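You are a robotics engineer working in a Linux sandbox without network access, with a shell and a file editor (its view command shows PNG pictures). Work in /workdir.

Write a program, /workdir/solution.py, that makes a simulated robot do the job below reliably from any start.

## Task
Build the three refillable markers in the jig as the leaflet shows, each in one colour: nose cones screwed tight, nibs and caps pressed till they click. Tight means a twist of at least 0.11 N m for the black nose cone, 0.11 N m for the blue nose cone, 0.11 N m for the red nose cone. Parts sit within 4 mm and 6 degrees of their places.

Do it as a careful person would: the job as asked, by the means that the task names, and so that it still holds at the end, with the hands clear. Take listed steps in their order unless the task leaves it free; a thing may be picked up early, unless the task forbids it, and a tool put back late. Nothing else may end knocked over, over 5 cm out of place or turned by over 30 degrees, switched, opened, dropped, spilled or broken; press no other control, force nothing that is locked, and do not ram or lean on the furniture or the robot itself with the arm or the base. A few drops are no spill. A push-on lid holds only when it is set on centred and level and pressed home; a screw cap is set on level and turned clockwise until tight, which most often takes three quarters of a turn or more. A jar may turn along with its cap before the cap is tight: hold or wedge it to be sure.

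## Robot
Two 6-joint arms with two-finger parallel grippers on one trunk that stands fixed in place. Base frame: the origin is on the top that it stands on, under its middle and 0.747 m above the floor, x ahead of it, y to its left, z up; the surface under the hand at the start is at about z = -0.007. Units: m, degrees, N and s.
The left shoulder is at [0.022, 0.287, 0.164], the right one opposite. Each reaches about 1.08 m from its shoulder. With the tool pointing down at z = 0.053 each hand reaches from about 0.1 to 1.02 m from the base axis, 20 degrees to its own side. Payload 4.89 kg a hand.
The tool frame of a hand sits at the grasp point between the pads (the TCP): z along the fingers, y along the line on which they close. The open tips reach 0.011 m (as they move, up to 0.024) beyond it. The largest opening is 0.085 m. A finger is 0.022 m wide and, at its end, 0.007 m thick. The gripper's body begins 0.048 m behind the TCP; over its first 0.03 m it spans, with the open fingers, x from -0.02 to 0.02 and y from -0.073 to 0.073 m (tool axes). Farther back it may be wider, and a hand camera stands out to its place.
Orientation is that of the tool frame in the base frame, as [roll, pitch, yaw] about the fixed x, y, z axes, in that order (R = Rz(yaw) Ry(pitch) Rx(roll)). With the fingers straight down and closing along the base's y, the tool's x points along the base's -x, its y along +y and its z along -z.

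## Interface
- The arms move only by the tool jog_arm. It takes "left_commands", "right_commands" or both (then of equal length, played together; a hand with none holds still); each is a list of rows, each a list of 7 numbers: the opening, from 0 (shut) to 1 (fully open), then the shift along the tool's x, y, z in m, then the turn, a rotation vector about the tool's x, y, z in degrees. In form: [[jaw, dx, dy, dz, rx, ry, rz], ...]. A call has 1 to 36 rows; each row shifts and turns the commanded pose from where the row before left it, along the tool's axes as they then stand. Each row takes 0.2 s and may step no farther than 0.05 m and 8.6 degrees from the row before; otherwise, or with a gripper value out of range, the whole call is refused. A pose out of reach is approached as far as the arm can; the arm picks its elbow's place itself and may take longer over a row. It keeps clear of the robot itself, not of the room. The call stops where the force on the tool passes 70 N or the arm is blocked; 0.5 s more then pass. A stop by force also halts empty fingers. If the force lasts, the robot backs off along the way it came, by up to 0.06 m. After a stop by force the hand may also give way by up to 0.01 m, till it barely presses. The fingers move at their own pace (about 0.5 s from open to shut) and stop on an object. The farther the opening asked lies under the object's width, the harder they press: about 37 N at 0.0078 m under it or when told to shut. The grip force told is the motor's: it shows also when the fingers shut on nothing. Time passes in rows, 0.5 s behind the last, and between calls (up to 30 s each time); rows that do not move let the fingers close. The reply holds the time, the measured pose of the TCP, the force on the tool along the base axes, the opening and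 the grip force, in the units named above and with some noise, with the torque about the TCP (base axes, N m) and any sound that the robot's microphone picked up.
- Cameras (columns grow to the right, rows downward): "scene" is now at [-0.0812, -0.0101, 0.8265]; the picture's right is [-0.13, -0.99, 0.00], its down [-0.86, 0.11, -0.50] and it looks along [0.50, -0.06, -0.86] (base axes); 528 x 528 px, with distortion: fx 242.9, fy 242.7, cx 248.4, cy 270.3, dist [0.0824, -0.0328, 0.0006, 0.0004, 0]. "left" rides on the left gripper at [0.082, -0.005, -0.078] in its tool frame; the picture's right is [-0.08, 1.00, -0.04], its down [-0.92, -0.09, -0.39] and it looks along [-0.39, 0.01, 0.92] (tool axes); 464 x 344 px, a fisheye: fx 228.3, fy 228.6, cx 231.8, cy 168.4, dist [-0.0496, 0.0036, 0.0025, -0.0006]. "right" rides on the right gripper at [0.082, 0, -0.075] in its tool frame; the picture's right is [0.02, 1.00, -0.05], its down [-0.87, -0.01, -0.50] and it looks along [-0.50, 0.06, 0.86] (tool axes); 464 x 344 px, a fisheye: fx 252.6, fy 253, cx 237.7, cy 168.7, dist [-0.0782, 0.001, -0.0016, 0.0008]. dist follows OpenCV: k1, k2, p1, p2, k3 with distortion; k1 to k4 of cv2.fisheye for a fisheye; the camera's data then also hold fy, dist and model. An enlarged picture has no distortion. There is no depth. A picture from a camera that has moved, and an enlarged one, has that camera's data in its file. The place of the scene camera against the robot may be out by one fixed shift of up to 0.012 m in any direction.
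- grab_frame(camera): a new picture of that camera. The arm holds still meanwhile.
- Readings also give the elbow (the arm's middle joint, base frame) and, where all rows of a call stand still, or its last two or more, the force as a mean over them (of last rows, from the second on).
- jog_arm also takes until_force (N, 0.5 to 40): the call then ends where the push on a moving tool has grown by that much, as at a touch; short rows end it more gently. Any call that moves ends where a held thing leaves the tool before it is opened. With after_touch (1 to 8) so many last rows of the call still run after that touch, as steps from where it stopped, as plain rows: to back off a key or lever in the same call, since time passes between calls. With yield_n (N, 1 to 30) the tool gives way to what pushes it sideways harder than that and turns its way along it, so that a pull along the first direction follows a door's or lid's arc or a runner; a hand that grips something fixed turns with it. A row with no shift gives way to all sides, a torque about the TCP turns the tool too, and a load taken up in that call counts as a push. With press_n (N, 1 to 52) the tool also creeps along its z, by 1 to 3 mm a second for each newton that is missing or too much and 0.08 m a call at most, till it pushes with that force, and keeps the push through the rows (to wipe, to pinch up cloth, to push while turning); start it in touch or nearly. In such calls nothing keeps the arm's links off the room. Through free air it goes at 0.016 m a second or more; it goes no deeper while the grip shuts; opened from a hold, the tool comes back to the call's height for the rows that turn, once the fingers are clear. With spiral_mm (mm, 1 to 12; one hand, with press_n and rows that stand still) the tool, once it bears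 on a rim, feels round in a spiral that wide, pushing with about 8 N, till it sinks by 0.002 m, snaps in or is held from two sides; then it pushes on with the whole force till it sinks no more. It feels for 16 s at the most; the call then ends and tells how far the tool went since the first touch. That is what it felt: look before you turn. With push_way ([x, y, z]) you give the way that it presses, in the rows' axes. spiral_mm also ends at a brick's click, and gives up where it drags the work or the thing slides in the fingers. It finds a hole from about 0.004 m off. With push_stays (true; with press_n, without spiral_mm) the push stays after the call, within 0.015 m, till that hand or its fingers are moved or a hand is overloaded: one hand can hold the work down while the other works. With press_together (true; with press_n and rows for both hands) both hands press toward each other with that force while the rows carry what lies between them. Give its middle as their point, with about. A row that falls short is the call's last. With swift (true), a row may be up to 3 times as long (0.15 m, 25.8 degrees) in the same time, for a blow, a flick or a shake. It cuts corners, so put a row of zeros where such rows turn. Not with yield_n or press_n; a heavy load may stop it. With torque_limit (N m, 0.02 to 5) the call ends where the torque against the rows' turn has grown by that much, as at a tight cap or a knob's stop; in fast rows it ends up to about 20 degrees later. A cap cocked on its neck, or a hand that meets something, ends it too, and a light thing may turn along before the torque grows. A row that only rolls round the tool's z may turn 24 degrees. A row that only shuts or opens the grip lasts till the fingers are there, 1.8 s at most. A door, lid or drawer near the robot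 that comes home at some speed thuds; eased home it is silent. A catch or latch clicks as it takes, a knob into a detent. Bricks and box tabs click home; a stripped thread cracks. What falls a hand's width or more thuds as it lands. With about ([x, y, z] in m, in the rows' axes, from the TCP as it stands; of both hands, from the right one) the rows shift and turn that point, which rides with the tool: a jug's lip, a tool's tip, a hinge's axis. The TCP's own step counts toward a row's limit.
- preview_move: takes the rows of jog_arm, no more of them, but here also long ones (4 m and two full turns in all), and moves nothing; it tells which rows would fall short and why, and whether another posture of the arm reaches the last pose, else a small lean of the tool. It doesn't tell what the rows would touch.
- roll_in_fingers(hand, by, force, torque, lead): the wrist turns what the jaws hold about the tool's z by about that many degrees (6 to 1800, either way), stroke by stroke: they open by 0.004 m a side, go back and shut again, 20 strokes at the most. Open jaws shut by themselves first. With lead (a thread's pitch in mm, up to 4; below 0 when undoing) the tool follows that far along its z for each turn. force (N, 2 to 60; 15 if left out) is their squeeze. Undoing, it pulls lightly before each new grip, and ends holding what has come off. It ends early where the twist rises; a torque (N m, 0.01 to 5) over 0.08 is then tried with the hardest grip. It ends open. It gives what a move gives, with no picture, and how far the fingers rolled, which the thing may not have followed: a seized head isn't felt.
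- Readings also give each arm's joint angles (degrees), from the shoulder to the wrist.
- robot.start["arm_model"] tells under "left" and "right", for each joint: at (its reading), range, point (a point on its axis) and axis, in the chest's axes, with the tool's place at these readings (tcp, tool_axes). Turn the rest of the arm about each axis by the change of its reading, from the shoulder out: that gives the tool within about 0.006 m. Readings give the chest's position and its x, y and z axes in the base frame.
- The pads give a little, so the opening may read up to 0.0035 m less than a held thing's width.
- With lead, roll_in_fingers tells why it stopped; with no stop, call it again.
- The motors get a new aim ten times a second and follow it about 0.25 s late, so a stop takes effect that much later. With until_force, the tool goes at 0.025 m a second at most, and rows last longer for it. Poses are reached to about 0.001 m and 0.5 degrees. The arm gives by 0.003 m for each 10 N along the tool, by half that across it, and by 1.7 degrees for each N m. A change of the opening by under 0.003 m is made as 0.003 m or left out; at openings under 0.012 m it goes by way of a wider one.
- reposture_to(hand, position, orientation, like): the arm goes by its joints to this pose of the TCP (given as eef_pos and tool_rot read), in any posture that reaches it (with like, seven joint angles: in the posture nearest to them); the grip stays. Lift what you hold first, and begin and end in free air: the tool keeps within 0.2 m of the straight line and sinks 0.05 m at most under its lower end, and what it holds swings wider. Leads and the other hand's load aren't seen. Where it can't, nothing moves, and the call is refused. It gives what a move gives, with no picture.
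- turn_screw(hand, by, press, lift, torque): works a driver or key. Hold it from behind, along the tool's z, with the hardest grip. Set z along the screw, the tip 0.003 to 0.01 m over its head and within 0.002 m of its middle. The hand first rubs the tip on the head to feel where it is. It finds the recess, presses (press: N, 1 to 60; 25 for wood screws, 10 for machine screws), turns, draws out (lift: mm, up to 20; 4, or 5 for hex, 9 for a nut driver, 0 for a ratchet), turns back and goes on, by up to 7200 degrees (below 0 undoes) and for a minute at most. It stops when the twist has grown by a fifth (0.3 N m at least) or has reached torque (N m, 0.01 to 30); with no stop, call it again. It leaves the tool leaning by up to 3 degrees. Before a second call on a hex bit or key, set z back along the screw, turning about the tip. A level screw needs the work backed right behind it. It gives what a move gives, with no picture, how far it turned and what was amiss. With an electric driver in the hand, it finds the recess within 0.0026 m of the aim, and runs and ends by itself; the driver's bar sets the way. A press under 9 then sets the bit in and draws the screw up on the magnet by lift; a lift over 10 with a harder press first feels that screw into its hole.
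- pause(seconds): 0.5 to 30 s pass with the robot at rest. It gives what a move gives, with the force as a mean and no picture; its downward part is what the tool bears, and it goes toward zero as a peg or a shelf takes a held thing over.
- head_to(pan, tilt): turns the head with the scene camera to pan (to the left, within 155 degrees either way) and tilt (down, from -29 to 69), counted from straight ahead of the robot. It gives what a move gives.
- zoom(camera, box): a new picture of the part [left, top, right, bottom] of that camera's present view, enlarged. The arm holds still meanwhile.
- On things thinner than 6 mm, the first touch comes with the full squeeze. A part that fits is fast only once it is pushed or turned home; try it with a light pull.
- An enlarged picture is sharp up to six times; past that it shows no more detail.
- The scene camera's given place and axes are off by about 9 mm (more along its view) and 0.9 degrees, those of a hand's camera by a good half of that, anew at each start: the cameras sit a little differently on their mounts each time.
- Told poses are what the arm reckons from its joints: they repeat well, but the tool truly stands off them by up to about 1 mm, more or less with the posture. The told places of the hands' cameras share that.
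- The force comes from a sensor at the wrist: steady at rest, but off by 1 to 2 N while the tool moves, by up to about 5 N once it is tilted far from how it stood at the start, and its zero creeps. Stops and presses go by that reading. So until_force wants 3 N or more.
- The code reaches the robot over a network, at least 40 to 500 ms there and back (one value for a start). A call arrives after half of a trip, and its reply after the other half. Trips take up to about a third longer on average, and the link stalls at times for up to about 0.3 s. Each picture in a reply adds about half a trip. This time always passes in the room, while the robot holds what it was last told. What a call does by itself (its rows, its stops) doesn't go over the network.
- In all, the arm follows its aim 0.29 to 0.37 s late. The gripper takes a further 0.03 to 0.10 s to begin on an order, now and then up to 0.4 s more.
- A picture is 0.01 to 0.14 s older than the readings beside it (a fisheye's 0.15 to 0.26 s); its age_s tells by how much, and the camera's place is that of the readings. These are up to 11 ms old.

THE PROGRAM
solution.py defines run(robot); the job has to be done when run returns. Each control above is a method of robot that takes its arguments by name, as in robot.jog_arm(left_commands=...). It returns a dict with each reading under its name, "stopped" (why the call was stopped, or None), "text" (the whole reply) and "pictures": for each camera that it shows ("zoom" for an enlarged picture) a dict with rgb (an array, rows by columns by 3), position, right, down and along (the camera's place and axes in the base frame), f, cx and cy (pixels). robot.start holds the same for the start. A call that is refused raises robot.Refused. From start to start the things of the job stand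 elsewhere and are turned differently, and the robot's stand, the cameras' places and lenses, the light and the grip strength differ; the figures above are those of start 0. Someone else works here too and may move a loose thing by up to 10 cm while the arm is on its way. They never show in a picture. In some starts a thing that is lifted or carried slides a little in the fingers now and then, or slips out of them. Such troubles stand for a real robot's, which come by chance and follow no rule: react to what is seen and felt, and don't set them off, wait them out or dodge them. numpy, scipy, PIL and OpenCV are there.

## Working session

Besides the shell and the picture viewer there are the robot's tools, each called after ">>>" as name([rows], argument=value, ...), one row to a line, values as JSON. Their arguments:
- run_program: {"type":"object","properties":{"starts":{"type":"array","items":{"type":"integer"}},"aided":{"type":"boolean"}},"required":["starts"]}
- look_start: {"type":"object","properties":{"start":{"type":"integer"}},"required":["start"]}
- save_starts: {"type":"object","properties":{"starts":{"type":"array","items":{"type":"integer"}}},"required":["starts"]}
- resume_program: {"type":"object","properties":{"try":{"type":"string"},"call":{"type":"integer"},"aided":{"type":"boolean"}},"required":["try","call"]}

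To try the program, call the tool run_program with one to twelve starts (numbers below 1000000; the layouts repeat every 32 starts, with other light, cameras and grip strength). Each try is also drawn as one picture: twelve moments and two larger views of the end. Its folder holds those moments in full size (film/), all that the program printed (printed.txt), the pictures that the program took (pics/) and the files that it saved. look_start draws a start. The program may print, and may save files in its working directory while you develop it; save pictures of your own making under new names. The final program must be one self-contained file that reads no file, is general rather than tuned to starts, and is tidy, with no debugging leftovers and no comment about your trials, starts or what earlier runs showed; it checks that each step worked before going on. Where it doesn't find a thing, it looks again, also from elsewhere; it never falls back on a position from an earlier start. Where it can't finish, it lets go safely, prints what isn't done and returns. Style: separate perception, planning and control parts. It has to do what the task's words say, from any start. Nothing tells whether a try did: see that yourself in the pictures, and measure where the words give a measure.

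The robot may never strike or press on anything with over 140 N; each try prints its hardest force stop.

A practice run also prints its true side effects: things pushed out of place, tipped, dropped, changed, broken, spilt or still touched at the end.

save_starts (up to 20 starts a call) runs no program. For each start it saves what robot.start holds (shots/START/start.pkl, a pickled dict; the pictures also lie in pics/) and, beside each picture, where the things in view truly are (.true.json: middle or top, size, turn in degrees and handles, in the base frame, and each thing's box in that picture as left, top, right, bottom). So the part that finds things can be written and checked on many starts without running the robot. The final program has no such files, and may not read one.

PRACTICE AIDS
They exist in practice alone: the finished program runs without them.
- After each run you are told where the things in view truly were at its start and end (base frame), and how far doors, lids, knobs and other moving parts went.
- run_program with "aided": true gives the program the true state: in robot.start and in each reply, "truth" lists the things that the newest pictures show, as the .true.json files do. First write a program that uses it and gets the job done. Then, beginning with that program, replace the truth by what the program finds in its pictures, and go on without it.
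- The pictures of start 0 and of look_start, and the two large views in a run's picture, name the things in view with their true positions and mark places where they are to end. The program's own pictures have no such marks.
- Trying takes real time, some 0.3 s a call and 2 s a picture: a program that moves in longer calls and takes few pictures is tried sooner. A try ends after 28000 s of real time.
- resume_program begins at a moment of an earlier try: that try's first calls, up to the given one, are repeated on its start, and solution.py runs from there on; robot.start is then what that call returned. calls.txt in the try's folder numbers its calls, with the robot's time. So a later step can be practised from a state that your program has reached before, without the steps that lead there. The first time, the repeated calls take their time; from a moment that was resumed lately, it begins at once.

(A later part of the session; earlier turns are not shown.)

>>> run_program(starts=[95,80,81,82,83,84,85,86,91,74,70,79])

```text
start 95: the program ran to its end; ended at 2095 s after 882 calls; force stops 0; side effects: none; picture: runs/039_start95/film.png
truly, at the start (base frame, m): black barrel middle [0.152, 0.169, 0.027], turned 99.0 degrees; black ink cartridge middle [0.301, 0.193, 0.064], turned -149.0 degrees; blue barrel middle [0.132, 0.293, 0.027], turned 99.0 degrees; blue ink cartridge middle [0.281, 0.317, 0.064], turned -103.0 degrees; red barrel middle [0.142, 0.231, 0.027], turned 99.0 degrees; red ink cartridge middle [0.291, 0.255, 0.064], turned 38.0 degrees; black nose cone middle [0.269, -0.363, 0.022], turned 119.0 degrees; black felt nib middle [0.188, -0.375, 0.012], turned -24.0 degrees; black broad cap middle [0.343, -0.353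, 0.021], turned 159.0 degrees; blue nose cone middle [0.377, -0.085, 0.022], turned 161.0 degrees; blue felt nib middle [0.195, -0.257, 0.012], turned -5.0 degrees; blue broad cap middle [0.357, -0.202, 0.021], turned -172.0 degrees; red nose cone middle [0.467, -0.305, 0.022], turned 96.0 degrees; red felt nib middle [0.18, -0.191, 0.012], turned -49.0 degrees; red broad cap middle [0.384, 0.152, 0.021], turned 149.0 degrees; refillable marker leaflet middle [0.508, 0.241, 0.131], turned -81.0 degrees
truly, at the end (base frame, m): black barrel middle [0.276, 0.081, 0.064], turned 23.0 degrees; black ink cartridge middle [0.276, 0.08, 0.073], turned 176.0 degrees; blue barrel middle [0.289, 0.004, 0.064], turned 113.0 degrees; blue ink cartridge middle [0.288, 0.003, 0.073], turned -165.0 degrees; red barrel middle [0.301, -0.073, 0.064], turned 171.0 degrees; red ink cartridge middle [0.301, -0.073, 0.073], turned -8.0 degrees; black nose cone middle [0.276, 0.081, 0.122], turned -80.0 degrees; black felt nib middle [0.276, 0.081, 0.145], turned 99.0 degrees; black broad cap middle [0.276, 0.081, 0.149], turned 15.0 degrees; blue nose cone middle [0.289, 0.004, 0.122], turned -135.0 degrees; blue felt nib middle [0.289, 0.004, 0.145], turned 6.0 degrees; blue broad cap middle [0.289, 0.004, 0.149], turned -172.0 degrees; red nose cone middle [0.301, -0.073, 0.122], turned -98.0 degrees; red felt nib middle [0.301, -0.073, 0.145], turned -9.0 degrees; red broad cap middle [0.301, -0.073, 0.149], turned 16.0 degrees
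blue barrel: the fingers met something on their way down
blue barrel: the fingers met something on their way down
blue barrel: the fingers met something on their way down
blue barrel: the fingers met something on their way down
blue barrel: the blue barrel is nowhere to be seen
blue barrel: the fingers met something on their way down
All three markers are built.

start 80: the program ran to its end; ended at 1603 s after 742 calls; force stops 0; side effects: none; picture: runs/039_start80/film.png
truly, at the start (base frame, m): black barrel middle [0.296, 0.077, 0.023], turned 82.0 degrees; black ink cartridge middle [0.449, 0.056, 0.06], turned -43.0 degrees; blue barrel middle [0.314, 0.205, 0.023], turned -99.0 degrees; blue ink cartridge middle [0.458, 0.12, 0.06], turned 56.0 degrees; red barrel middle [0.305, 0.141, 0.023], turned 82.0 degrees; red ink cartridge middle [0.467, 0.185, 0.06], turned -51.0 degrees; black nose cone middle [0.277, -0.437, 0.017], turned -7.0 degrees; black felt nib middle [0.342, 0.019, 0.008], turned 175.0 degrees; black broad cap middle [0.48, -0.161, 0.017], turned 111.0 degrees; blue nose cone middle [0.468, -0.394, 0.017], turned -115.0 degrees; blue felt nib middle [0.31, -0.164, 0.008], turned -54.0 degrees; blue broad cap middle [0.474, -0.268, 0.017], turned 86.0 degrees; red nose cone middle [0.278, -0.372, 0.017], turned -107.0 degrees; red felt nib middle [0.278, -0.286, 0.008], turned 129.0 degrees; red broad cap middle [0.194, -0.382, 0.017], turned 12.0 degrees; refillable marker leaflet middle [0.659, 0.039, 0.126], turned -98.0 degrees
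truly, at the end (base frame, m): black barrel middle [0.392, -0.046, 0.06], turned -115.0 degrees; black ink cartridge middle [0.393, -0.045, 0.069], turned -66.0 degrees; blue barrel middle [0.382, -0.124, 0.06], turned 114.0 degrees; blue ink cartridge middle [0.382, -0.124, 0.069], turned 25.0 degrees; red barrel middle [0.371, -0.204, 0.06], turned 154.0 degrees; red ink cartridge middle [0.372, -0.204, 0.069], turned -94.0 degrees; black nose cone middle [0.392, -0.046, 0.12], turned -10.0 degrees; black felt nib middle [0.392, -0.046, 0.143], turned 33.0 degrees; black broad cap middle [0.392, -0.046, 0.148], turned 10.0 degrees; blue nose cone middle [0.382, -0.124, 0.12], turned -11.0 degrees; blue felt nib middle [0.382, -0.124, 0.143], turned -45.0 degrees; blue broad cap middle [0.382, -0.124, 0.148], turned -33.0 degrees; red nose cone middle [0.371, -0.204, 0.12], turned -48.0 degrees; red felt nib middle [0.371, -0.204, 0.143], turned -22.0 degrees; red broad cap middle [0.371, -0.204, 0.148], turned 6.0 degrees
All three markers are built.

start 81: the program ran to its end; ended at 1494 s after 719 calls; force stops 0; side effects: none; picture: runs/039_start81/film.png
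truly, at the start (base frame, m): black barrel middle [0.286, 0.205, 0.027], turned -98.0 degrees; black ink cartridge middle [0.435, 0.183, 0.063], turned -168.0 degrees; blue barrel middle [0.295, 0.267, 0.027], turned -98.0 degrees; blue ink cartridge middle [0.453, 0.308, 0.063], turned -13.0 degrees; red barrel middle [0.304, 0.329, 0.027], turned 82.0 degrees; red ink cartridge middle [0.444, 0.245, 0.063], turned 168.0 degrees; black nose cone middle [0.28, 0.0, 0.021], turned 59.0 degrees; black felt nib middle [0.252, -0.225, 0.012], turned 32.0 degrees; black broad cap middle [0.344, -0.213, 0.02], turned 61.0 degrees; blue nose cone middle [0.419, -0.353, 0.021], turned 134.0 degrees; blue felt nib middle [0.414, -0.284, 0.012], turned -169.0 degrees; blue broad cap middle [0.206, -0.268, 0.02], turned 101.0 degrees; red nose cone middle [0.333, -0.423, 0.012], turned 65.0 degrees; red felt nib middle [0.171, -0.186, 0.012], turned 95.0 degrees; red broad cap middle [0.326, -0.338, 0.02], turned -177.0 degrees; refillable marker leaflet middle [0.648, 0.166, 0.131], turned -98.0 degrees
truly, at the end (base frame, m): black barrel middle [0.379, 0.083, 0.063], turned -117.0 degrees; black ink cartridge middle [0.38, 0.083, 0.072], turned 160.0 degrees; blue barrel middle [0.368, 0.007, 0.063], turned 112.0 degrees; blue ink cartridge middle [0.368, 0.007, 0.072], turned -77.0 degrees; red barrel middle [0.357, -0.07, 0.063], turned 127.0 degrees; red ink cartridge middle [0.357, -0.07, 0.072], turned 118.0 degrees; black nose cone middle [0.379, 0.083, 0.121], turned -49.0 degrees; black felt nib middle [0.379, 0.083, 0.144], turned -39.0 degrees; black broad cap middle [0.379, 0.083, 0.148], turned 8.0 degrees; blue nose cone middle [0.368, 0.007, 0.121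], turned -114.0 degrees; blue felt nib middle [0.368, 0.007, 0.144], turned -30.0 degrees; blue broad cap middle [0.368, 0.007, 0.148], turned -31.0 degrees; red nose cone middle [0.357, -0.07, 0.121], turned 119.0 degrees; red felt nib middle [0.357, -0.07, 0.144], turned -41.0 degrees; red broad cap middle [0.357, -0.07, 0.148], turned -13.0 degrees
All three markers are built.

start 82: the program ran to its end; ended at 1470 s after 682 calls; force stops 0; side effects: none; picture: runs/039_start82/film.png
truly, at the start (base frame, m): black barrel middle [0.315, 0.313, 0.024], turned 82.0 degrees; black ink cartridge middle [0.45, 0.234, 0.058], turned 166.0 degrees; blue barrel middle [0.307, 0.253, 0.024], turned -98.0 degrees; blue ink cartridge middle [0.458, 0.294, 0.058], turned 32.0 degrees; red barrel middle [0.299, 0.193, 0.024], turned -99.0 degrees; red ink cartridge middle [0.442, 0.174, 0.058], turned 28.0 degrees; black nose cone middle [0.494, -0.234, 0.01], turned -50.0 degrees; black felt nib middle [0.294, -0.065, 0.009], turned -20.0 degrees; black broad cap middle [0.503, -0.088, 0.014], turned -43.0 degrees; blue nose cone middle [0.281, -0.305, 0.018], turned -27.0 degrees; blue felt nib middle [0.274, -0.248, 0.009], turned -69.0 degrees; blue broad cap middle [0.278, -0.099, 0.018], turned 104.0 degrees; red nose cone middle [0.284, -0.01, 0.018], turned 118.0 degrees; red felt nib middle [0.412, -0.227, 0.009], turned 3.0 degrees; red broad cap middle [0.377, -0.296, 0.018], turned 8.0 degrees; refillable marker leaflet middle [0.65, 0.15, 0.129], turned -100.0 degrees
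truly, at the end (base frame, m): black barrel middle [0.388, 0.077, 0.058], turned -102.0 degrees; black ink cartridge middle [0.389, 0.077, 0.067], turned 119.0 degrees; blue barrel middle [0.379, 0.003, 0.058], turned 109.0 degrees; blue ink cartridge middle [0.379, 0.003, 0.067], turned -34.0 degrees; red barrel middle [0.368, -0.07, 0.058], turned 123.0 degrees; red ink cartridge middle [0.369, -0.07, 0.067], turned 9.0 degrees; black nose cone middle [0.388, 0.077, 0.115], turned -157.0 degrees; black felt nib middle [0.388, 0.077, 0.136], turned 145.0 degrees; black broad cap middle [0.388, 0.077, 0.14], turned 94.0 degrees; blue nose cone middle [0.379, 0.003, 0.115], turned 77.0 degrees; blue felt nib middle [0.379, 0.003, 0.136], turned -67.0 degrees; blue broad cap middle [0.379, 0.003, 0.14], turned 33.0 degrees; red nose cone middle [0.368, -0.07, 0.115], turned 143.0 degrees; red felt nib middle [0.368, -0.07, 0.136], turned -4.0 degrees; red broad cap middle [0.368, -0.07, 0.14], turned -33.0 degrees
black nib: the black nib is no longer where it was
All three markers are built.

start 83: the program ran to its end; ended at 1648 s after 758 calls; force stops 0; side effects: none; picture: runs/039_start83/film.png
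truly, at the start (base frame, m): black barrel middle [0.148, 0.219, 0.02], turned 101.0 degrees; black ink cartridge middle [0.309, 0.186, 0.057], turned 36.0 degrees; blue barrel middle [0.166, 0.159, 0.02], turned 101.0 degrees; blue ink cartridge middle [0.284, 0.311, 0.057], turned 49.0 degrees; red barrel middle [0.135, 0.282, 0.02], turned 101.0 degrees; red ink cartridge middle [0.297, 0.249, 0.057], turned 60.0 degrees; black nose cone middle [0.221, -0.461, 0.006], turned 82.0 degrees; black felt nib middle [0.445, -0.1, 0.005], turned 97.0 degrees; black broad cap middle [0.424, -0.202, 0.014], turned -163.0 degrees; blue nose cone middle [0.081, 0.044, 0.006], turned -139.0 degrees; blue felt nib middle [0.44, -0.067, 0.005], turned -130.0 degrees; blue broad cap middle [0.238, -0.169, 0.014], turned 113.0 degrees; red nose cone middle [0.253, -0.255, 0.015], turned -113.0 degrees; red felt nib middle [0.332, -0.141, 0.005], turned 155.0 degrees; red broad cap middle [0.443, -0.355, 0.014], turned -170.0 degrees; refillable marker leaflet middle [0.514, 0.243, 0.124], turned -79.0 degrees
truly, at the end (base frame, m): black barrel middle [0.289, 0.073, 0.057], turned -88.0 degrees; black ink cartridge middle [0.289, 0.073, 0.066], turned -2.0 degrees; blue barrel middle [0.304, -0.004, 0.057], turned 62.0 degrees; blue ink cartridge middle [0.305, -0.004, 0.066], turned -16.0 degrees; red barrel middle [0.319, -0.08, 0.057], turned 171.0 degrees; red ink cartridge middle [0.319, -0.081, 0.066], turned -3.0 degrees; black nose cone middle [0.289, 0.073, 0.116], turned -8.0 degrees; black felt nib middle [0.289, 0.073, 0.139], turned -124.0 degrees; black broad cap middle [0.289, 0.073, 0.143], turned 56.0 degrees; blue nose cone middle [0.304, -0.004,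 0.116], turned -135.0 degrees; blue felt nib middle [0.304, -0.004, 0.139], turned -13.0 degrees; blue broad cap middle [0.304, -0.004, 0.143], turned -175.0 degrees; red nose cone middle [0.319, -0.08, 0.116], turned 9.0 degrees; red felt nib middle [0.319, -0.08, 0.139], turned 1.0 degrees; red broad cap middle [0.319, -0.08, 0.143], turned 16.0 degrees
blue cone: the blue cone is no longer where it was
All three markers are built.

start 84: the program ran to its end; ended at 1455 s after 687 calls; force stops 0; side effects: none; picture: runs/039_start84/film.png
truly, at the start (base frame, m): black barrel middle [0.285, 0.216, 0.019], turned 92.0 degrees; black ink cartridge middle [0.439, 0.156, 0.056], turned -15.0 degrees; blue barrel middle [0.283, 0.28, 0.019], turned -90.0 degrees; blue ink cartridge middle [0.437, 0.22, 0.056], turned 170.0 degrees; red barrel middle [0.286, 0.152, 0.019], turned -88.0 degrees; red ink cartridge middle [0.435, 0.284, 0.056], turned -46.0 degrees; black nose cone middle [0.604, -0.265, 0.005], turned 140.0 degrees; black felt nib middle [0.479, 0.032, 0.004], turned 138.0 degrees; black broad cap middle [0.333, -0.259, 0.013], turned 67.0 degrees; blue nose cone middle [0.519, -0.101, 0.014], turned -59.0 degrees; blue felt nib middle [0.474, -0.401, 0.004], turned -157.0 degrees; blue broad cap middle [0.317, -0.128, 0.013], turned 134.0 degrees; red nose cone middle [0.285, -0.309, 0.014], turned -29.0 degrees; red felt nib middle [0.568, -0.185, -0.005], turned 164.0 degrees; red broad cap middle [0.447, -0.245, 0.013], turned 158.0 degrees; refillable marker leaflet middle [0.648, 0.194, 0.123], turned -89.0 degrees
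truly, at the end (base frame, m): black barrel middle [0.399, 0.047, 0.056], turned -101.0 degrees; black ink cartridge middle [0.399, 0.047, 0.065], turned -54.0 degrees; blue barrel middle [0.401, -0.032, 0.056], turned 121.0 degrees; blue ink cartridge middle [0.402, -0.032, 0.065], turned 117.0 degrees; red barrel middle [0.403, -0.11, 0.056], turned -126.0 degrees; red ink cartridge middle [0.404, -0.111, 0.065], turned -109.0 degrees; black nose cone middle [0.399, 0.047, 0.115], turned 33.0 degrees; black felt nib middle [0.399, 0.047, 0.138], turned 62.0 degrees; black broad cap middle [0.399, 0.047, 0.142], turned 74.0 degrees; blue nose cone middle [0.401, -0.032, 0.115], turned -145.0 degrees; blue felt nib middle [0.401, -0.032, 0.138], turned -5.0 degrees; blue broad cap middle [0.401, -0.032, 0.142], turned -23.0 degrees; red nose cone middle [0.403, -0.11, 0.115], turned -179.0 degrees; red felt nib middle [0.403, -0.11, 0.138], turned -32.0 degrees; red broad cap middle [0.403, -0.11, 0.142], turned 26.0 degrees
All three markers are built.

start 85: the program ran to its end; ended at 1685 s after 760 calls; force stops 0; side effects: none; picture: runs/039_start85/film.png
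truly, at the start (base frame, m): black barrel middle [0.292, 0.204, 0.021], turned 84.0 degrees; black ink cartridge middle [0.436, 0.187, 0.057], turned 85.0 degrees; blue barrel middle [0.294, 0.267, 0.021], turned 83.0 degrees; blue ink cartridge middle [0.451, 0.312, 0.057], turned -121.0 degrees; red barrel middle [0.312, 0.329, 0.021], turned 84.0 degrees; red ink cartridge middle [0.444, 0.249, 0.057], turned 8.0 degrees; black nose cone middle [0.274, -0.297, 0.015], turned -73.0 degrees; black felt nib middle [0.157, -0.287, 0.006], turned 76.0 degrees; black broad cap middle [0.441, -0.251, 0.015], turned 129.0 degrees; blue nose cone middle [0.432, -0.014, 0.015], turned 130.0 degrees; blue felt nib middle [0.179, -0.252, 0.006], turned 96.0 degrees; blue broad cap middle [0.273, -0.071, 0.015], turned 48.0 degrees; red nose cone middle [0.287, 0.038, 0.015], turned -128.0 degrees; red felt nib middle [0.409, -0.208, 0.006], turned 157.0 degrees; red broad cap middle [0.44, -0.142, 0.015], turned 32.0 degrees; refillable marker leaflet middle [0.643, 0.185, 0.125], turned -95.0 degrees
truly, at the end (base frame, m): black barrel middle [0.381, 0.086, 0.057], turned 95.0 degrees; black ink cartridge middle [0.381, 0.085, 0.066], turned 61.0 degrees; blue barrel middle [0.372, 0.009, 0.057], turned 148.0 degrees; blue ink cartridge middle [0.372, 0.008, 0.066], turned 178.0 degrees; red barrel middle [0.363, -0.069, 0.057], turned -29.0 degrees; red ink cartridge middle [0.362, -0.069, 0.066], turned -49.0 degrees; black nose cone middle [0.381, 0.086, 0.116], turned 138.0 degrees; black felt nib middle [0.381, 0.086, 0.138], turned 9.0 degrees; black broad cap middle [0.381, 0.086, 0.143], turned 33.0 degrees; blue nose cone middle [0.372, 0.009, 0.116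], turned -176.0 degrees; blue felt nib middle [0.372, 0.009, 0.138], turned -45.0 degrees; blue broad cap middle [0.372, 0.009, 0.143], turned 33.0 degrees; red nose cone middle [0.363, -0.069, 0.116], turned 9.0 degrees; red felt nib middle [0.363, -0.069, 0.138], turned -30.0 degrees; red broad cap middle [0.363, -0.069, 0.143], turned -6.0 degrees
black barrel: there is no room at the marker
blue cone: the blue cone is no longer where it was
All three markers are built.

start 86: the program ran to its end; ended at 1578 s after 715 calls; force stops 0; side effects: none; picture: runs/039_start86/film.png
truly, at the start (base frame, m): black barrel middle [0.201, 0.218, 0.026], turned 97.0 degrees; black ink cartridge middle [0.349, 0.237, 0.062], turned -58.0 degrees; blue barrel middle [0.209, 0.156, 0.026], turned -81.0 degrees; blue ink cartridge middle [0.358, 0.175, 0.062], turned -80.0 degrees; red barrel middle [0.193, 0.28, 0.026], turned 97.0 degrees; red ink cartridge middle [0.341, 0.3, 0.062], turned -101.0 degrees; black nose cone middle [0.286, -0.152, 0.02], turned -166.0 degrees; black felt nib middle [0.25, 0.022, 0.011], turned 142.0 degrees; black broad cap middle [0.212, -0.25, 0.02], turned -89.0 degrees; blue nose cone middle [0.253, -0.377, 0.02], turned 39.0 degrees; blue felt nib middle [0.249, -0.278, 0.011], turned 100.0 degrees; blue broad cap middle [0.449, -0.127, 0.02], turned -130.0 degrees; red nose cone middle [0.555, -0.287, 0.012], turned -5.0 degrees; red felt nib middle [0.471, -0.387, 0.002], turned 95.0 degrees; red broad cap middle [0.404, -0.166, 0.02], turned -93.0 degrees; refillable marker leaflet middle [0.566, 0.219, 0.13], turned -83.0 degrees
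truly, at the end (base frame, m): black barrel middle [0.33, 0.065, 0.062], turned -80.0 degrees; black ink cartridge middle [0.33, 0.064, 0.071], turned -107.0 degrees; blue barrel middle [0.341, -0.012, 0.062], turned -97.0 degrees; blue ink cartridge middle [0.341, -0.012, 0.071], turned -120.0 degrees; red barrel middle [0.351, -0.088, 0.062], turned 173.0 degrees; red ink cartridge middle [0.351, -0.088, 0.071], turned -171.0 degrees; black nose cone middle [0.33, 0.065, 0.12], turned 115.0 degrees; black felt nib middle [0.33, 0.065, 0.142], turned 47.0 degrees; black broad cap middle [0.33, 0.065, 0.147], turned 83.0 degrees; blue nose cone middle [0.341, -0.012, 0.12], turned 52.0 degrees; blue felt nib middle [0.341, -0.012, 0.142], turned -34.0 degrees; blue broad cap middle [0.341, -0.012, 0.147], turned 5.0 degrees; red nose cone middle [0.351, -0.088, 0.12], turned -121.0 degrees; red felt nib middle [0.351, -0.088, 0.142], turned 133.0 degrees; red broad cap middle [0.351, -0.088, 0.147], turned -27.0 degrees
All three markers are built.

start 91: the program ran to its end; ended at 1825 s after 737 calls; force stops 0; side effects: none; picture: runs/039_start91/film.png
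truly, at the start (base frame, m): black barrel middle [0.222, 0.199, 0.019], turned -90.0 degrees; black ink cartridge middle [0.373, 0.323, 0.055], turned -161.0 degrees; blue barrel middle [0.223, 0.324, 0.019], turned 90.0 degrees; blue ink cartridge middle [0.372, 0.261, 0.055], turned 138.0 degrees; red barrel middle [0.223, 0.262, 0.019], turned -90.0 degrees; red ink cartridge middle [0.372, 0.198, 0.055], turned -138.0 degrees; black nose cone middle [0.245, -0.024, 0.014], turned -80.0 degrees; black felt nib middle [0.356, 0.161, 0.004], turned -37.0 degrees; black broad cap middle [0.265, -0.446, 0.005], turned -75.0 degrees; blue nose cone middle [0.24, 0.038, 0.014], turned 51.0 degrees; blue felt nib middle [0.134, -0.169, -0.005], turned 142.0 degrees; blue broad cap middle [0.255, -0.118, 0.013], turned 73.0 degrees; red nose cone middle [0.383, -0.243, 0.014], turned -127.0 degrees; red felt nib middle [0.249, -0.299, 0.004], turned -42.0 degrees; red broad cap middle [0.451, -0.057, 0.013], turned 55.0 degrees; refillable marker leaflet middle [0.572, 0.225, 0.123], turned -90.0 degrees
truly, at the end (base frame, m): black barrel middle [0.329, 0.093, 0.055], turned -106.0 degrees; black ink cartridge middle [0.329, 0.093, 0.064], turned 146.0 degrees; blue barrel middle [0.329, 0.015, 0.055], turned 178.0 degrees; blue ink cartridge middle [0.329, 0.015, 0.064], turned 80.0 degrees; red barrel middle [0.328, -0.062, 0.055], turned 131.0 degrees; red ink cartridge middle [0.329, -0.062, 0.064], turned -180.0 degrees; black nose cone middle [0.329, 0.093, 0.113], turned -126.0 degrees; black felt nib middle [0.329, 0.093, 0.136], turned 74.0 degrees; black broad cap middle [0.329, 0.093, 0.14], turned -23.0 degrees; blue nose cone middle [0.329, 0.015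, 0.113], turned -26.0 degrees; blue broad cap middle [0.329, 0.015, 0.14], turned -34.0 degrees; red nose cone middle [0.328, -0.062, 0.113], turned 125.0 degrees; red felt nib middle [0.328, -0.062, 0.136], turned 1.0 degrees; red broad cap middle [0.328, -0.062, 0.14], turned -44.0 degrees
All three markers are built.

start 74: the program ran to its end; ended at 1551 s after 718 calls; force stops 0; side effects: none; picture: runs/039_start74/film.png
truly, at the start (base frame, m): black barrel middle [0.272, 0.104, 0.024], turned 84.0 degrees; black ink cartridge middle [0.436, 0.217, 0.061], turned 49.0 degrees; blue barrel middle [0.284, 0.232, 0.024], turned -96.0 degrees; blue ink cartridge middle [0.424, 0.089, 0.061], turned 137.0 degrees; red barrel middle [0.278, 0.168, 0.024], turned -96.0 degrees; red ink cartridge middle [0.43, 0.153, 0.061], turned -133.0 degrees; black nose cone middle [0.262, -0.166, 0.019], turned 115.0 degrees; black broad cap middle [0.269, -0.284, 0.018], turned 1.0 degrees; blue nose cone middle [0.462, -0.104, 0.019], turned 162.0 degrees; blue felt nib middle [0.464, -0.416, 0.009], turned -7.0 degrees; blue broad cap middle [0.323, -0.444, 0.018], turned -178.0 degrees; red nose cone middle [0.41, -0.365, 0.019], turned 28.0 degrees; red felt nib middle [0.432, -0.164, 0.009], turned 5.0 degrees; refillable marker leaflet middle [0.635, 0.081, 0.128], turned -96.0 degrees; marker jig middle [0.357, -0.093, 0.025], turned -96.0 degrees; marker parts board middle [0.337, -0.091, 0.016], turned -96.0 degrees
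truly, at the end (base frame, m): black barrel middle [0.37, -0.015, 0.061], turned -116.0 degrees; black ink cartridge middle [0.371, -0.015, 0.07], turned 0.0 degrees; blue barrel middle [0.363, -0.093, 0.061], turned 114.0 degrees; blue ink cartridge middle [0.364, -0.093, 0.07], turned 106.0 degrees; red barrel middle [0.355, -0.172, 0.061], turned 124.0 degrees; red ink cartridge middle [0.356, -0.172, 0.07], turned 180.0 degrees; black nose cone middle [0.37, -0.015, 0.12], turned -112.0 degrees; black broad cap middle [0.37, -0.015, 0.148], turned 7.0 degrees; blue nose cone middle [0.363, -0.093, 0.12], turned 128.0 degrees; blue felt nib middle [0.363, -0.093, 0.143], turned -82.0 degrees; blue broad cap middle [0.363, -0.093, 0.148], turned -32.0 degrees; red nose cone middle [0.355, -0.172, 0.12], turned 153.0 degrees; red felt nib middle [0.355, -0.172, 0.143], turned -12.0 degrees; red broad cap middle [0.355, -0.172, 0.148], turned 26.0 degrees
black nib: the fingers met something on their way down
black nib: the black nib is no longer where it was
black cap: the black cap is no longer where it was
All three markers are built.

start 70: the program ran to its end; ended at 1584 s after 687 calls; force stops 0; side effects: none; picture: runs/039_start70/film.png
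truly, at the start (base frame, m): black barrel middle [0.146, 0.217, 0.021], turned 104.0 degrees; black ink cartridge middle [0.312, 0.19, 0.059], turned 23.0 degrees; blue barrel middle [0.162, 0.154, 0.021], turned 104.0 degrees; blue ink cartridge middle [0.297, 0.253, 0.059], turned 73.0 degrees; red barrel middle [0.131, 0.28, 0.021], turned 103.0 degrees; red ink cartridge middle [0.282, 0.316, 0.059], turned 108.0 degrees; black nose cone middle [0.388, -0.353, 0.016], turned -166.0 degrees; black felt nib middle [0.337, 0.139, 0.006], turned 173.0 degrees; black broad cap middle [0.477, -0.206, 0.015], turned 117.0 degrees; blue nose cone middle [0.388, 0.007, 0.016], turned -176.0 degrees; blue felt nib middle [0.485, -0.268, 0.006], turned 70.0 degrees; blue broad cap middle [0.296, -0.158, 0.015], turned 174.0 degrees; red nose cone middle [0.421, -0.107, 0.016], turned -24.0 degrees; red felt nib middle [0.388, -0.163, 0.006], turned 159.0 degrees; red broad cap middle [0.244, -0.298, 0.015], turned -97.0 degrees; refillable marker leaflet middle [0.518, 0.223, 0.125], turned -75.0 degrees
truly, at the end (base frame, m): black barrel middle [0.296, 0.074, 0.059], turned 51.0 degrees; black ink cartridge middle [0.295, 0.073, 0.068], turned -12.0 degrees; blue barrel middle [0.315, -0.004, 0.059], turned 143.0 degrees; blue ink cartridge middle [0.315, -0.005, 0.068], turned 20.0 degrees; red barrel middle [0.334, -0.082, 0.059], turned -176.0 degrees; red ink cartridge middle [0.334, -0.082, 0.068], turned 58.0 degrees; black nose cone middle [0.296, 0.074, 0.119], turned 107.0 degrees; black felt nib middle [0.296, 0.074, 0.142], turned 36.0 degrees; black broad cap middle [0.296, 0.074, 0.147], turned 68.0 degrees; blue nose cone middle [0.315, -0.004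, 0.119], turned -104.0 degrees; blue felt nib middle [0.315, -0.004, 0.142], turned -15.0 degrees; blue broad cap middle [0.315, -0.004, 0.147], turned -11.0 degrees; red nose cone middle [0.334, -0.082, 0.119], turned 107.0 degrees; red felt nib middle [0.334, -0.082, 0.142], turned 2.0 degrees; red broad cap middle [0.334, -0.082, 0.147], turned 23.0 degrees
All three markers are built.

start 79: the program ran to its end; ended at 1623 s after 741 calls; force stops 0; side effects: none; picture: runs/039_start79/film.png
truly, at the start (base frame, m): black barrel middle [0.177, 0.268, 0.019], turned -81.0 degrees; black ink cartridge middle [0.326, 0.227, 0.055], turned 1.0 degrees; blue barrel middle [0.189, 0.144, 0.019], turned 99.0 degrees; blue ink cartridge middle [0.336, 0.166, 0.055], turned -17.0 degrees; red barrel middle [0.179, 0.205, 0.019], turned -81.0 degrees; red ink cartridge middle [0.317, 0.289, 0.055], turned -47.0 degrees; black nose cone middle [0.438, -0.212, 0.013], turned -83.0 degrees; black felt nib middle [0.457, 0.036, -0.005], turned -9.0 degrees; black broad cap middle [0.411, -0.143, 0.013], turned -124.0 degrees; blue nose cone middle [0.27, -0.29, 0.013], turned 50.0 degrees; blue felt nib middle [0.44, -0.346, 0.004], turned -23.0 degrees; blue broad cap middle [0.44, -0.091, 0.013], turned -93.0 degrees; red nose cone middle [0.254, -0.16, 0.013], turned 176.0 degrees; red felt nib middle [0.244, -0.239, 0.004], turned 159.0 degrees; red broad cap middle [0.389, -0.266, 0.013], turned 162.0 degrees; refillable marker leaflet middle [0.543, 0.215, 0.123], turned -81.0 degrees
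truly, at the end (base frame, m): black barrel middle [0.311, 0.057, 0.055], turned -122.0 degrees; black ink cartridge middle [0.312, 0.057, 0.063], turned -45.0 degrees; blue barrel middle [0.322, -0.019, 0.055], turned 137.0 degrees; blue ink cartridge middle [0.322, -0.02, 0.063], turned -62.0 degrees; red barrel middle [0.333, -0.096, 0.055], turned 117.0 degrees; red ink cartridge middle [0.333, -0.096, 0.063], turned -121.0 degrees; black nose cone middle [0.311, 0.057, 0.113], turned -32.0 degrees; black felt nib middle [0.311, 0.057, 0.135], turned -62.0 degrees; black broad cap middle [0.311, 0.057, 0.139], turned 42.0 degrees; blue nose cone middle [0.322, -0.019, 0.113], turned -86.0 degrees; blue felt nib middle [0.322, -0.019, 0.135], turned -27.0 degrees; blue broad cap middle [0.322, -0.019, 0.139], turned -24.0 degrees; red nose cone middle [0.333, -0.096, 0.113], turned -145.0 degrees; red felt nib middle [0.333, -0.096, 0.135], turned -10.0 degrees; red broad cap middle [0.333, -0.096, 0.139], turned -17.0 degrees
black nib: the fingers cannot get at it
black nib: the fingers cannot get at it
black nib: the fingers cannot get at it
All three markers are built.
```

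```bash
cd /workdir && ls runs/039_start95 runs/039_start95/pics | head -12; ls runs/039_start95/pics | wc -l; sed -n '84,92p' runs/039_start95/calls.txt | cut -c1-330; grep -c "out of reach" runs/039_*/calls.txt; grep -l leant runs/039_*/*.txt
```

```text
runs/039_start95:
calls.txt
film
film.png
pics
printed.txt
solution.py

runs/039_start95/pics:
000_left.json
000_left.png
000_right.json
434
84 229.8 s jog_arm
85 231.6 s jog_arm
86 231.7 s zoom
87 239.2 s jog_arm
88 239.4 s zoom
89 247.1 s jog_arm
90 247.2 s zoom
91 248.6 s jog_arm
92 249.7 s jog_arm
runs/039_start70/calls.txt:0
runs/039_start74/calls.txt:0
runs/039_start79/calls.txt:0
runs/039_start80/calls.txt:0
runs/039_start81/calls.txt:0
runs/039_start82/calls.txt:0
runs/039_start83/calls.txt:0
runs/039_start84/calls.txt:0
runs/039_start85/calls.txt:0
runs/039_start86/calls.txt:0
runs/039_start91/calls.txt:0
runs/039_start95/calls.txt:0
```

```bash
cd /workdir && cp solution.py /tmp/solution_039.py && cat src/*.py dev/dbg.py > solution.py
```

```text
(no output)
```

>>> run_program(starts=[95,79,85,74], aided=true)

```text
start 95: the program ran to its end; ended at 1482 s after 691 calls; force stops 0; side effects: none; picture: runs/040_start95/film.png
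truly, at the start (base frame, m): black barrel middle [0.248, 0.19, 0.028], turned 99.0 degrees; black ink cartridge middle [0.401, 0.214, 0.066], turned -149.0 degrees; blue barrel middle [0.227, 0.318, 0.028], turned 99.0 degrees; blue ink cartridge middle [0.38, 0.342, 0.066], turned -103.0 degrees; red barrel middle [0.238, 0.254, 0.028], turned 99.0 degrees; red ink cartridge middle [0.391, 0.278, 0.066], turned 38.0 degrees; black nose cone middle [0.368, -0.347, 0.023], turned 118.0 degrees; black felt nib middle [0.287, -0.36, 0.013], turned -41.0 degrees; black broad cap middle [0.48, 0.176, 0.022], turned -125.0 degrees; blue nose cone middle [0.475, -0.069, 0.023], turned 161.0 degrees; blue felt nib middle [0.293, -0.242, 0.013], turned -17.0 degrees; blue broad cap middle [0.451, -0.158, 0.022], turned 95.0 degrees; red nose cone middle [0.461, -0.303, 0.023], turned -55.0 degrees; red felt nib middle [0.278, -0.175, 0.013], turned -70.0 degrees; red broad cap middle [0.538, -0.305, 0.022], turned -1.0 degrees; refillable marker leaflet middle [0.606, 0.257, 0.131], turned -81.0 degrees
truly, at the end (base frame, m): black barrel middle [0.376, 0.099, 0.066], turned 126.0 degrees; black ink cartridge middle [0.376, 0.098, 0.075], turned -177.0 degrees; blue barrel middle [0.388, 0.02, 0.066], turned 168.0 degrees; blue ink cartridge middle [0.388, 0.019, 0.075], turned -170.0 degrees; red barrel middle [0.401, -0.059, 0.066], turned 156.0 degrees; red ink cartridge middle [0.401, -0.059, 0.075], turned -11.0 degrees; black nose cone middle [0.376, 0.099, 0.126], turned 90.0 degrees; black felt nib middle [0.376, 0.099, 0.149], turned 127.0 degrees; black broad cap middle [0.376, 0.099, 0.154], turned 43.0 degrees; blue nose cone middle [0.388, 0.02, 0.126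], turned -46.0 degrees; blue felt nib middle [0.388, 0.02, 0.149], turned 3.0 degrees; blue broad cap middle [0.388, 0.02, 0.154], turned -175.0 degrees; red nose cone middle [0.401, -0.059, 0.126], turned -6.0 degrees; red felt nib middle [0.401, -0.059, 0.149], turned -11.0 degrees; red broad cap middle [0.401, -0.059, 0.154], turned -82.0 degrees
743 blue cone: the blue cone is no longer where it was
1199 black nib: stopped in row 16 (right hand): the held thing left the tool; the commanded pose is now the measure
1482 All three markers are built.

start 79: the program ran to its end; ended at 1478 s after 679 calls; force stops 0; side effects: none; picture: runs/040_start79/film.png
truly, at the start (base frame, m): black barrel middle [0.177, 0.268, 0.019], turned -81.0 degrees; black ink cartridge middle [0.326, 0.227, 0.055], turned 1.0 degrees; blue barrel middle [0.189, 0.144, 0.019], turned 99.0 degrees; blue ink cartridge middle [0.336, 0.166, 0.055], turned -17.0 degrees; red barrel middle [0.179, 0.205, 0.019], turned -81.0 degrees; red ink cartridge middle [0.317, 0.289, 0.055], turned -47.0 degrees; black nose cone middle [0.438, -0.212, 0.013], turned -83.0 degrees; black felt nib middle [0.457, 0.036, -0.005], turned -9.0 degrees; black broad cap middle [0.411, -0.143, 0.013], turned -124.0 degrees; blue nose cone middle [0.27, -0.29, 0.013], turned 50.0 degrees; blue felt nib middle [0.44, -0.346, 0.004], turned -23.0 degrees; blue broad cap middle [0.44, -0.091, 0.013], turned -93.0 degrees; red nose cone middle [0.254, -0.16, 0.013], turned 176.0 degrees; red felt nib middle [0.244, -0.239, 0.004], turned 159.0 degrees; red broad cap middle [0.389, -0.266, 0.013], turned 162.0 degrees; refillable marker leaflet middle [0.543, 0.215, 0.123], turned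 -81.0 degrees
truly, at the end (base frame, m): black barrel middle [0.31, 0.055, 0.055], turned -129.0 degrees; black ink cartridge middle [0.31, 0.055, 0.063], turned -46.0 degrees; blue barrel middle [0.321, -0.021, 0.055], turned 137.0 degrees; blue ink cartridge middle [0.322, -0.021, 0.063], turned -57.0 degrees; red barrel middle [0.333, -0.097, 0.055], turned 121.0 degrees; red ink cartridge middle [0.333, -0.097, 0.063], turned -112.0 degrees; black nose cone middle [0.31, 0.055, 0.113], turned -39.0 degrees; black felt nib middle [0.31, 0.055, 0.135], turned -51.0 degrees; black broad cap middle [0.31, 0.055, 0.139], turned 41.0 degrees; blue nose cone middle [0.321, -0.021, 0.113], turned -91.0 degrees; blue felt nib middle [0.321, -0.021, 0.135], turned -26.0 degrees; blue broad cap middle [0.321, -0.021, 0.139], turned 15.0 degrees; red nose cone middle [0.333, -0.097, 0.113], turned -144.0 degrees; red felt nib middle [0.333, -0.097, 0.135], turned -12.0 degrees; red broad cap middle [0.333, -0.097, 0.139], turned -19.0 degrees
1058 black nib: the fingers cannot get at it
1070 black nib: the fingers cannot get at it
1124 black nib: the fingers cannot get at it
1478 All three markers are built.

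start 85: the program ran to its end; ended at 1713 s after 772 calls; force stops 0; side effects: none; picture: runs/040_start85/film.png
truly, at the start (base frame, m): black barrel middle [0.292, 0.204, 0.021], turned 84.0 degrees; black ink cartridge middle [0.436, 0.187, 0.057], turned 85.0 degrees; blue barrel middle [0.294, 0.267, 0.021], turned 83.0 degrees; blue ink cartridge middle [0.451, 0.312, 0.057], turned -121.0 degrees; red barrel middle [0.312, 0.329, 0.021], turned 84.0 degrees; red ink cartridge middle [0.444, 0.249, 0.057], turned 8.0 degrees; black nose cone middle [0.274, -0.297, 0.015], turned -73.0 degrees; black felt nib middle [0.157, -0.287, 0.006], turned 76.0 degrees; black broad cap middle [0.441, -0.251, 0.015], turned 129.0 degrees; blue nose cone middle [0.432, -0.014, 0.015], turned 130.0 degrees; blue felt nib middle [0.179, -0.252, 0.006], turned 96.0 degrees; blue broad cap middle [0.273, -0.071, 0.015], turned 48.0 degrees; red nose cone middle [0.287, 0.038, 0.015], turned -128.0 degrees; red felt nib middle [0.409, -0.208, 0.006], turned 157.0 degrees; red broad cap middle [0.44, -0.142, 0.015], turned 32.0 degrees; refillable marker leaflet middle [0.643, 0.185, 0.125], turned -95.0 degrees
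truly, at the end (base frame, m): black barrel middle [0.382, 0.085, 0.057], turned 70.0 degrees; black ink cartridge middle [0.382, 0.085, 0.066], turned 50.0 degrees; blue barrel middle [0.373, 0.008, 0.057], turned 147.0 degrees; blue ink cartridge middle [0.373, 0.007, 0.066], turned 179.0 degrees; red barrel middle [0.363, -0.069, 0.057], turned -21.0 degrees; red ink cartridge middle [0.363, -0.07, 0.066], turned -43.0 degrees; black nose cone middle [0.382, 0.085, 0.116], turned 122.0 degrees; black felt nib middle [0.382, 0.085, 0.138], turned 1.0 degrees; black broad cap middle [0.382, 0.085, 0.143], turned 87.0 degrees; blue nose cone middle [0.373, 0.008, 0.116], turned -128.0 degrees; blue felt nib middle [0.373, 0.008, 0.138], turned -39.0 degrees; blue broad cap middle [0.373, 0.008, 0.143], turned 32.0 degrees; red nose cone middle [0.363, -0.069, 0.116], turned 17.0 degrees; red felt nib middle [0.363, -0.069, 0.138], turned -40.0 degrees; red broad cap middle [0.363, -0.069, 0.143], turned -5.0 degrees
1713 All three markers are built.

start 74: the program ran to its end; ended at 1719 s after 803 calls; force stops 0; side effects: none; picture: runs/040_start74/film.png
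truly, at the start (base frame, m): black barrel middle [0.272, 0.104, 0.024], turned 84.0 degrees; black ink cartridge middle [0.436, 0.217, 0.061], turned 49.0 degrees; blue barrel middle [0.284, 0.232, 0.024], turned -96.0 degrees; blue ink cartridge middle [0.424, 0.089, 0.061], turned 137.0 degrees; red barrel middle [0.278, 0.168, 0.024], turned -96.0 degrees; red ink cartridge middle [0.43, 0.153, 0.061], turned -133.0 degrees; black nose cone middle [0.262, -0.166, 0.019], turned 115.0 degrees; black broad cap middle [0.269, -0.284, 0.018], turned 1.0 degrees; blue nose cone middle [0.462, -0.104, 0.019], turned 162.0 degrees; blue felt nib middle [0.464, -0.416, 0.009], turned -7.0 degrees; blue broad cap middle [0.323, -0.444, 0.018], turned -178.0 degrees; red nose cone middle [0.41, -0.365, 0.019], turned 28.0 degrees; red felt nib middle [0.432, -0.164, 0.009], turned 5.0 degrees; refillable marker leaflet middle [0.635, 0.081, 0.128], turned -96.0 degrees; marker jig middle [0.357, -0.093, 0.025], turned -96.0 degrees; marker parts board middle [0.337, -0.091, 0.016], turned -96.0 degrees
truly, at the end (base frame, m): black barrel middle [0.371, -0.014, 0.061], turned -115.0 degrees; black ink cartridge middle [0.372, -0.015, 0.07], turned 3.0 degrees; blue barrel middle [0.363, -0.093, 0.061], turned 112.0 degrees; blue ink cartridge middle [0.363, -0.093, 0.07], turned 104.0 degrees; red barrel middle [0.356, -0.172, 0.061], turned 126.0 degrees; red ink cartridge middle [0.356, -0.172, 0.07], turned 180.0 degrees; black nose cone middle [0.371, -0.014, 0.12], turned -111.0 degrees; black broad cap middle [0.371, -0.014, 0.148], turned 96.0 degrees; blue nose cone middle [0.363, -0.093, 0.12], turned 34.0 degrees; blue felt nib middle [0.363, -0.093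, 0.143], turned -72.0 degrees; blue broad cap middle [0.363, -0.093, 0.148], turned -30.0 degrees; red nose cone middle [0.356, -0.172, 0.12], turned 154.0 degrees; red felt nib middle [0.356, -0.172, 0.143], turned -21.0 degrees; red broad cap middle [0.356, -0.172, 0.148], turned 20.0 degrees
692 blue cone: the blue cone is no longer where it was
1200 black nib: the fingers met something on their way down
1230 black nib: the fingers met something on their way down
1297 black nib: the fingers met something on their way down
1719 All three markers are built.
```

```bash
cd /workdir && cp /tmp/solution_039.py solution.py; grep -E "leant|out of reach|blocked" runs/040_*/log.txt | sed -E 's/ +/ /g; s/hand out of reach, approached as far as the arm can//' | cut -c1-300 | head -24
```

```text
runs/040_start74/log.txt:1194.3 #567 jog r 2 [0.187, -0.4502, 0.0641] -22.7 F [0.4, -1.0, -0.5] M -0.07 w 0.0217 0.1 right : row 1 (row 1: the arm would meet the robot's body; short by 0.005 m and
runs/040_start74/log.txt:1195.2 #568 jog r 2 [0.187, -0.4502, 0.0641] -22.7 F [0.7, -1.2, -0.7] M -0.08 w 0.0217 0.1 right : row 1 (row 1: the arm would meet the robot's body; short by 0.005 m and
runs/040_start74/log.txt:1196.1 #569 jog r 2 [0.187, -0.4502, 0.0641] -22.7 F [0.5, -1.1, -0.6] M -0.07 w 0.0217 0.1 right : row 1 (row 1: the arm would meet the robot's body; short by 0.005 m and
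runs/040_start74/log.txt:1200.5 #571 jog r 4 [0.1867, -0.45, 0.0499] -22.7 F [0.4, -0.7, -1.4] M -0.05 w 0.0217 0.1 right : row 3 (row 3: the arm would meet the robot's body; short by 0.008 m and
runs/040_start74/log.txt:1223.9 #579 jog r 2 [0.1871, -0.4489, 0.0648] -21.6 F [0.7, -0.8, -1.3] M -0.06 w 0.0223 0.1 right : row 1 (row 1: the arm would meet the robot's body; short by 0.006 m and
runs/040_start74/log.txt:1224.8 #580 jog r 2 [0.1871, -0.4489, 0.0648] -21.6 F [0.7, -0.9, -1.5] M -0.07 w 0.0223 0.1 right : row 1 (row 1: the arm would meet the robot's body; short by 0.006 m and
runs/040_start74/log.txt:1225.7 #581 jog r 2 [0.1871, -0.4489, 0.0648] -21.6 F [0.6, -1.2, -1.5] M -0.1 w 0.0223 0.0 right : row 1 (row 1: the arm would meet the robot's body; short by 0.006 m and
runs/040_start74/log.txt:1230.1 #583 jog r 4 [0.1872, -0.4498, 0.051] -21.7 F [0.1, -0.7, -1.0] M -0.05 w 0.0223 0.1 right : row 3 (row 3: the arm would meet the robot's body; short by 0.008 m and
runs/040_start74/log.txt:1290.9 #607 jog r 2 [0.1873, -0.4502, 0.0635] -22.0 F [0.8, -1.0, -0.8] M -0.06 w 0.022 0.0 right : row 1 (row 1: the arm would meet the robot's body; short by 0.005 m and
runs/040_start74/log.txt:1291.8 #608 jog r 2 [0.1874, -0.4502, 0.0636] -22.0 F [0.8, -0.9, -1.0] M -0.05 w 0.022 0.0 right : row 1 (row 1: the arm would meet the robot's body; short by 0.004 m and
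runs/040_start74/log.txt:1292.7 #609 jog r 2 [0.1874, -0.4502, 0.0636] -22.0 F [1.0, -0.7, -1.2] M -0.04 w 0.022 0.0 right : row 1 (row 1: the arm would meet the robot's body; short by 0.005 m and
```

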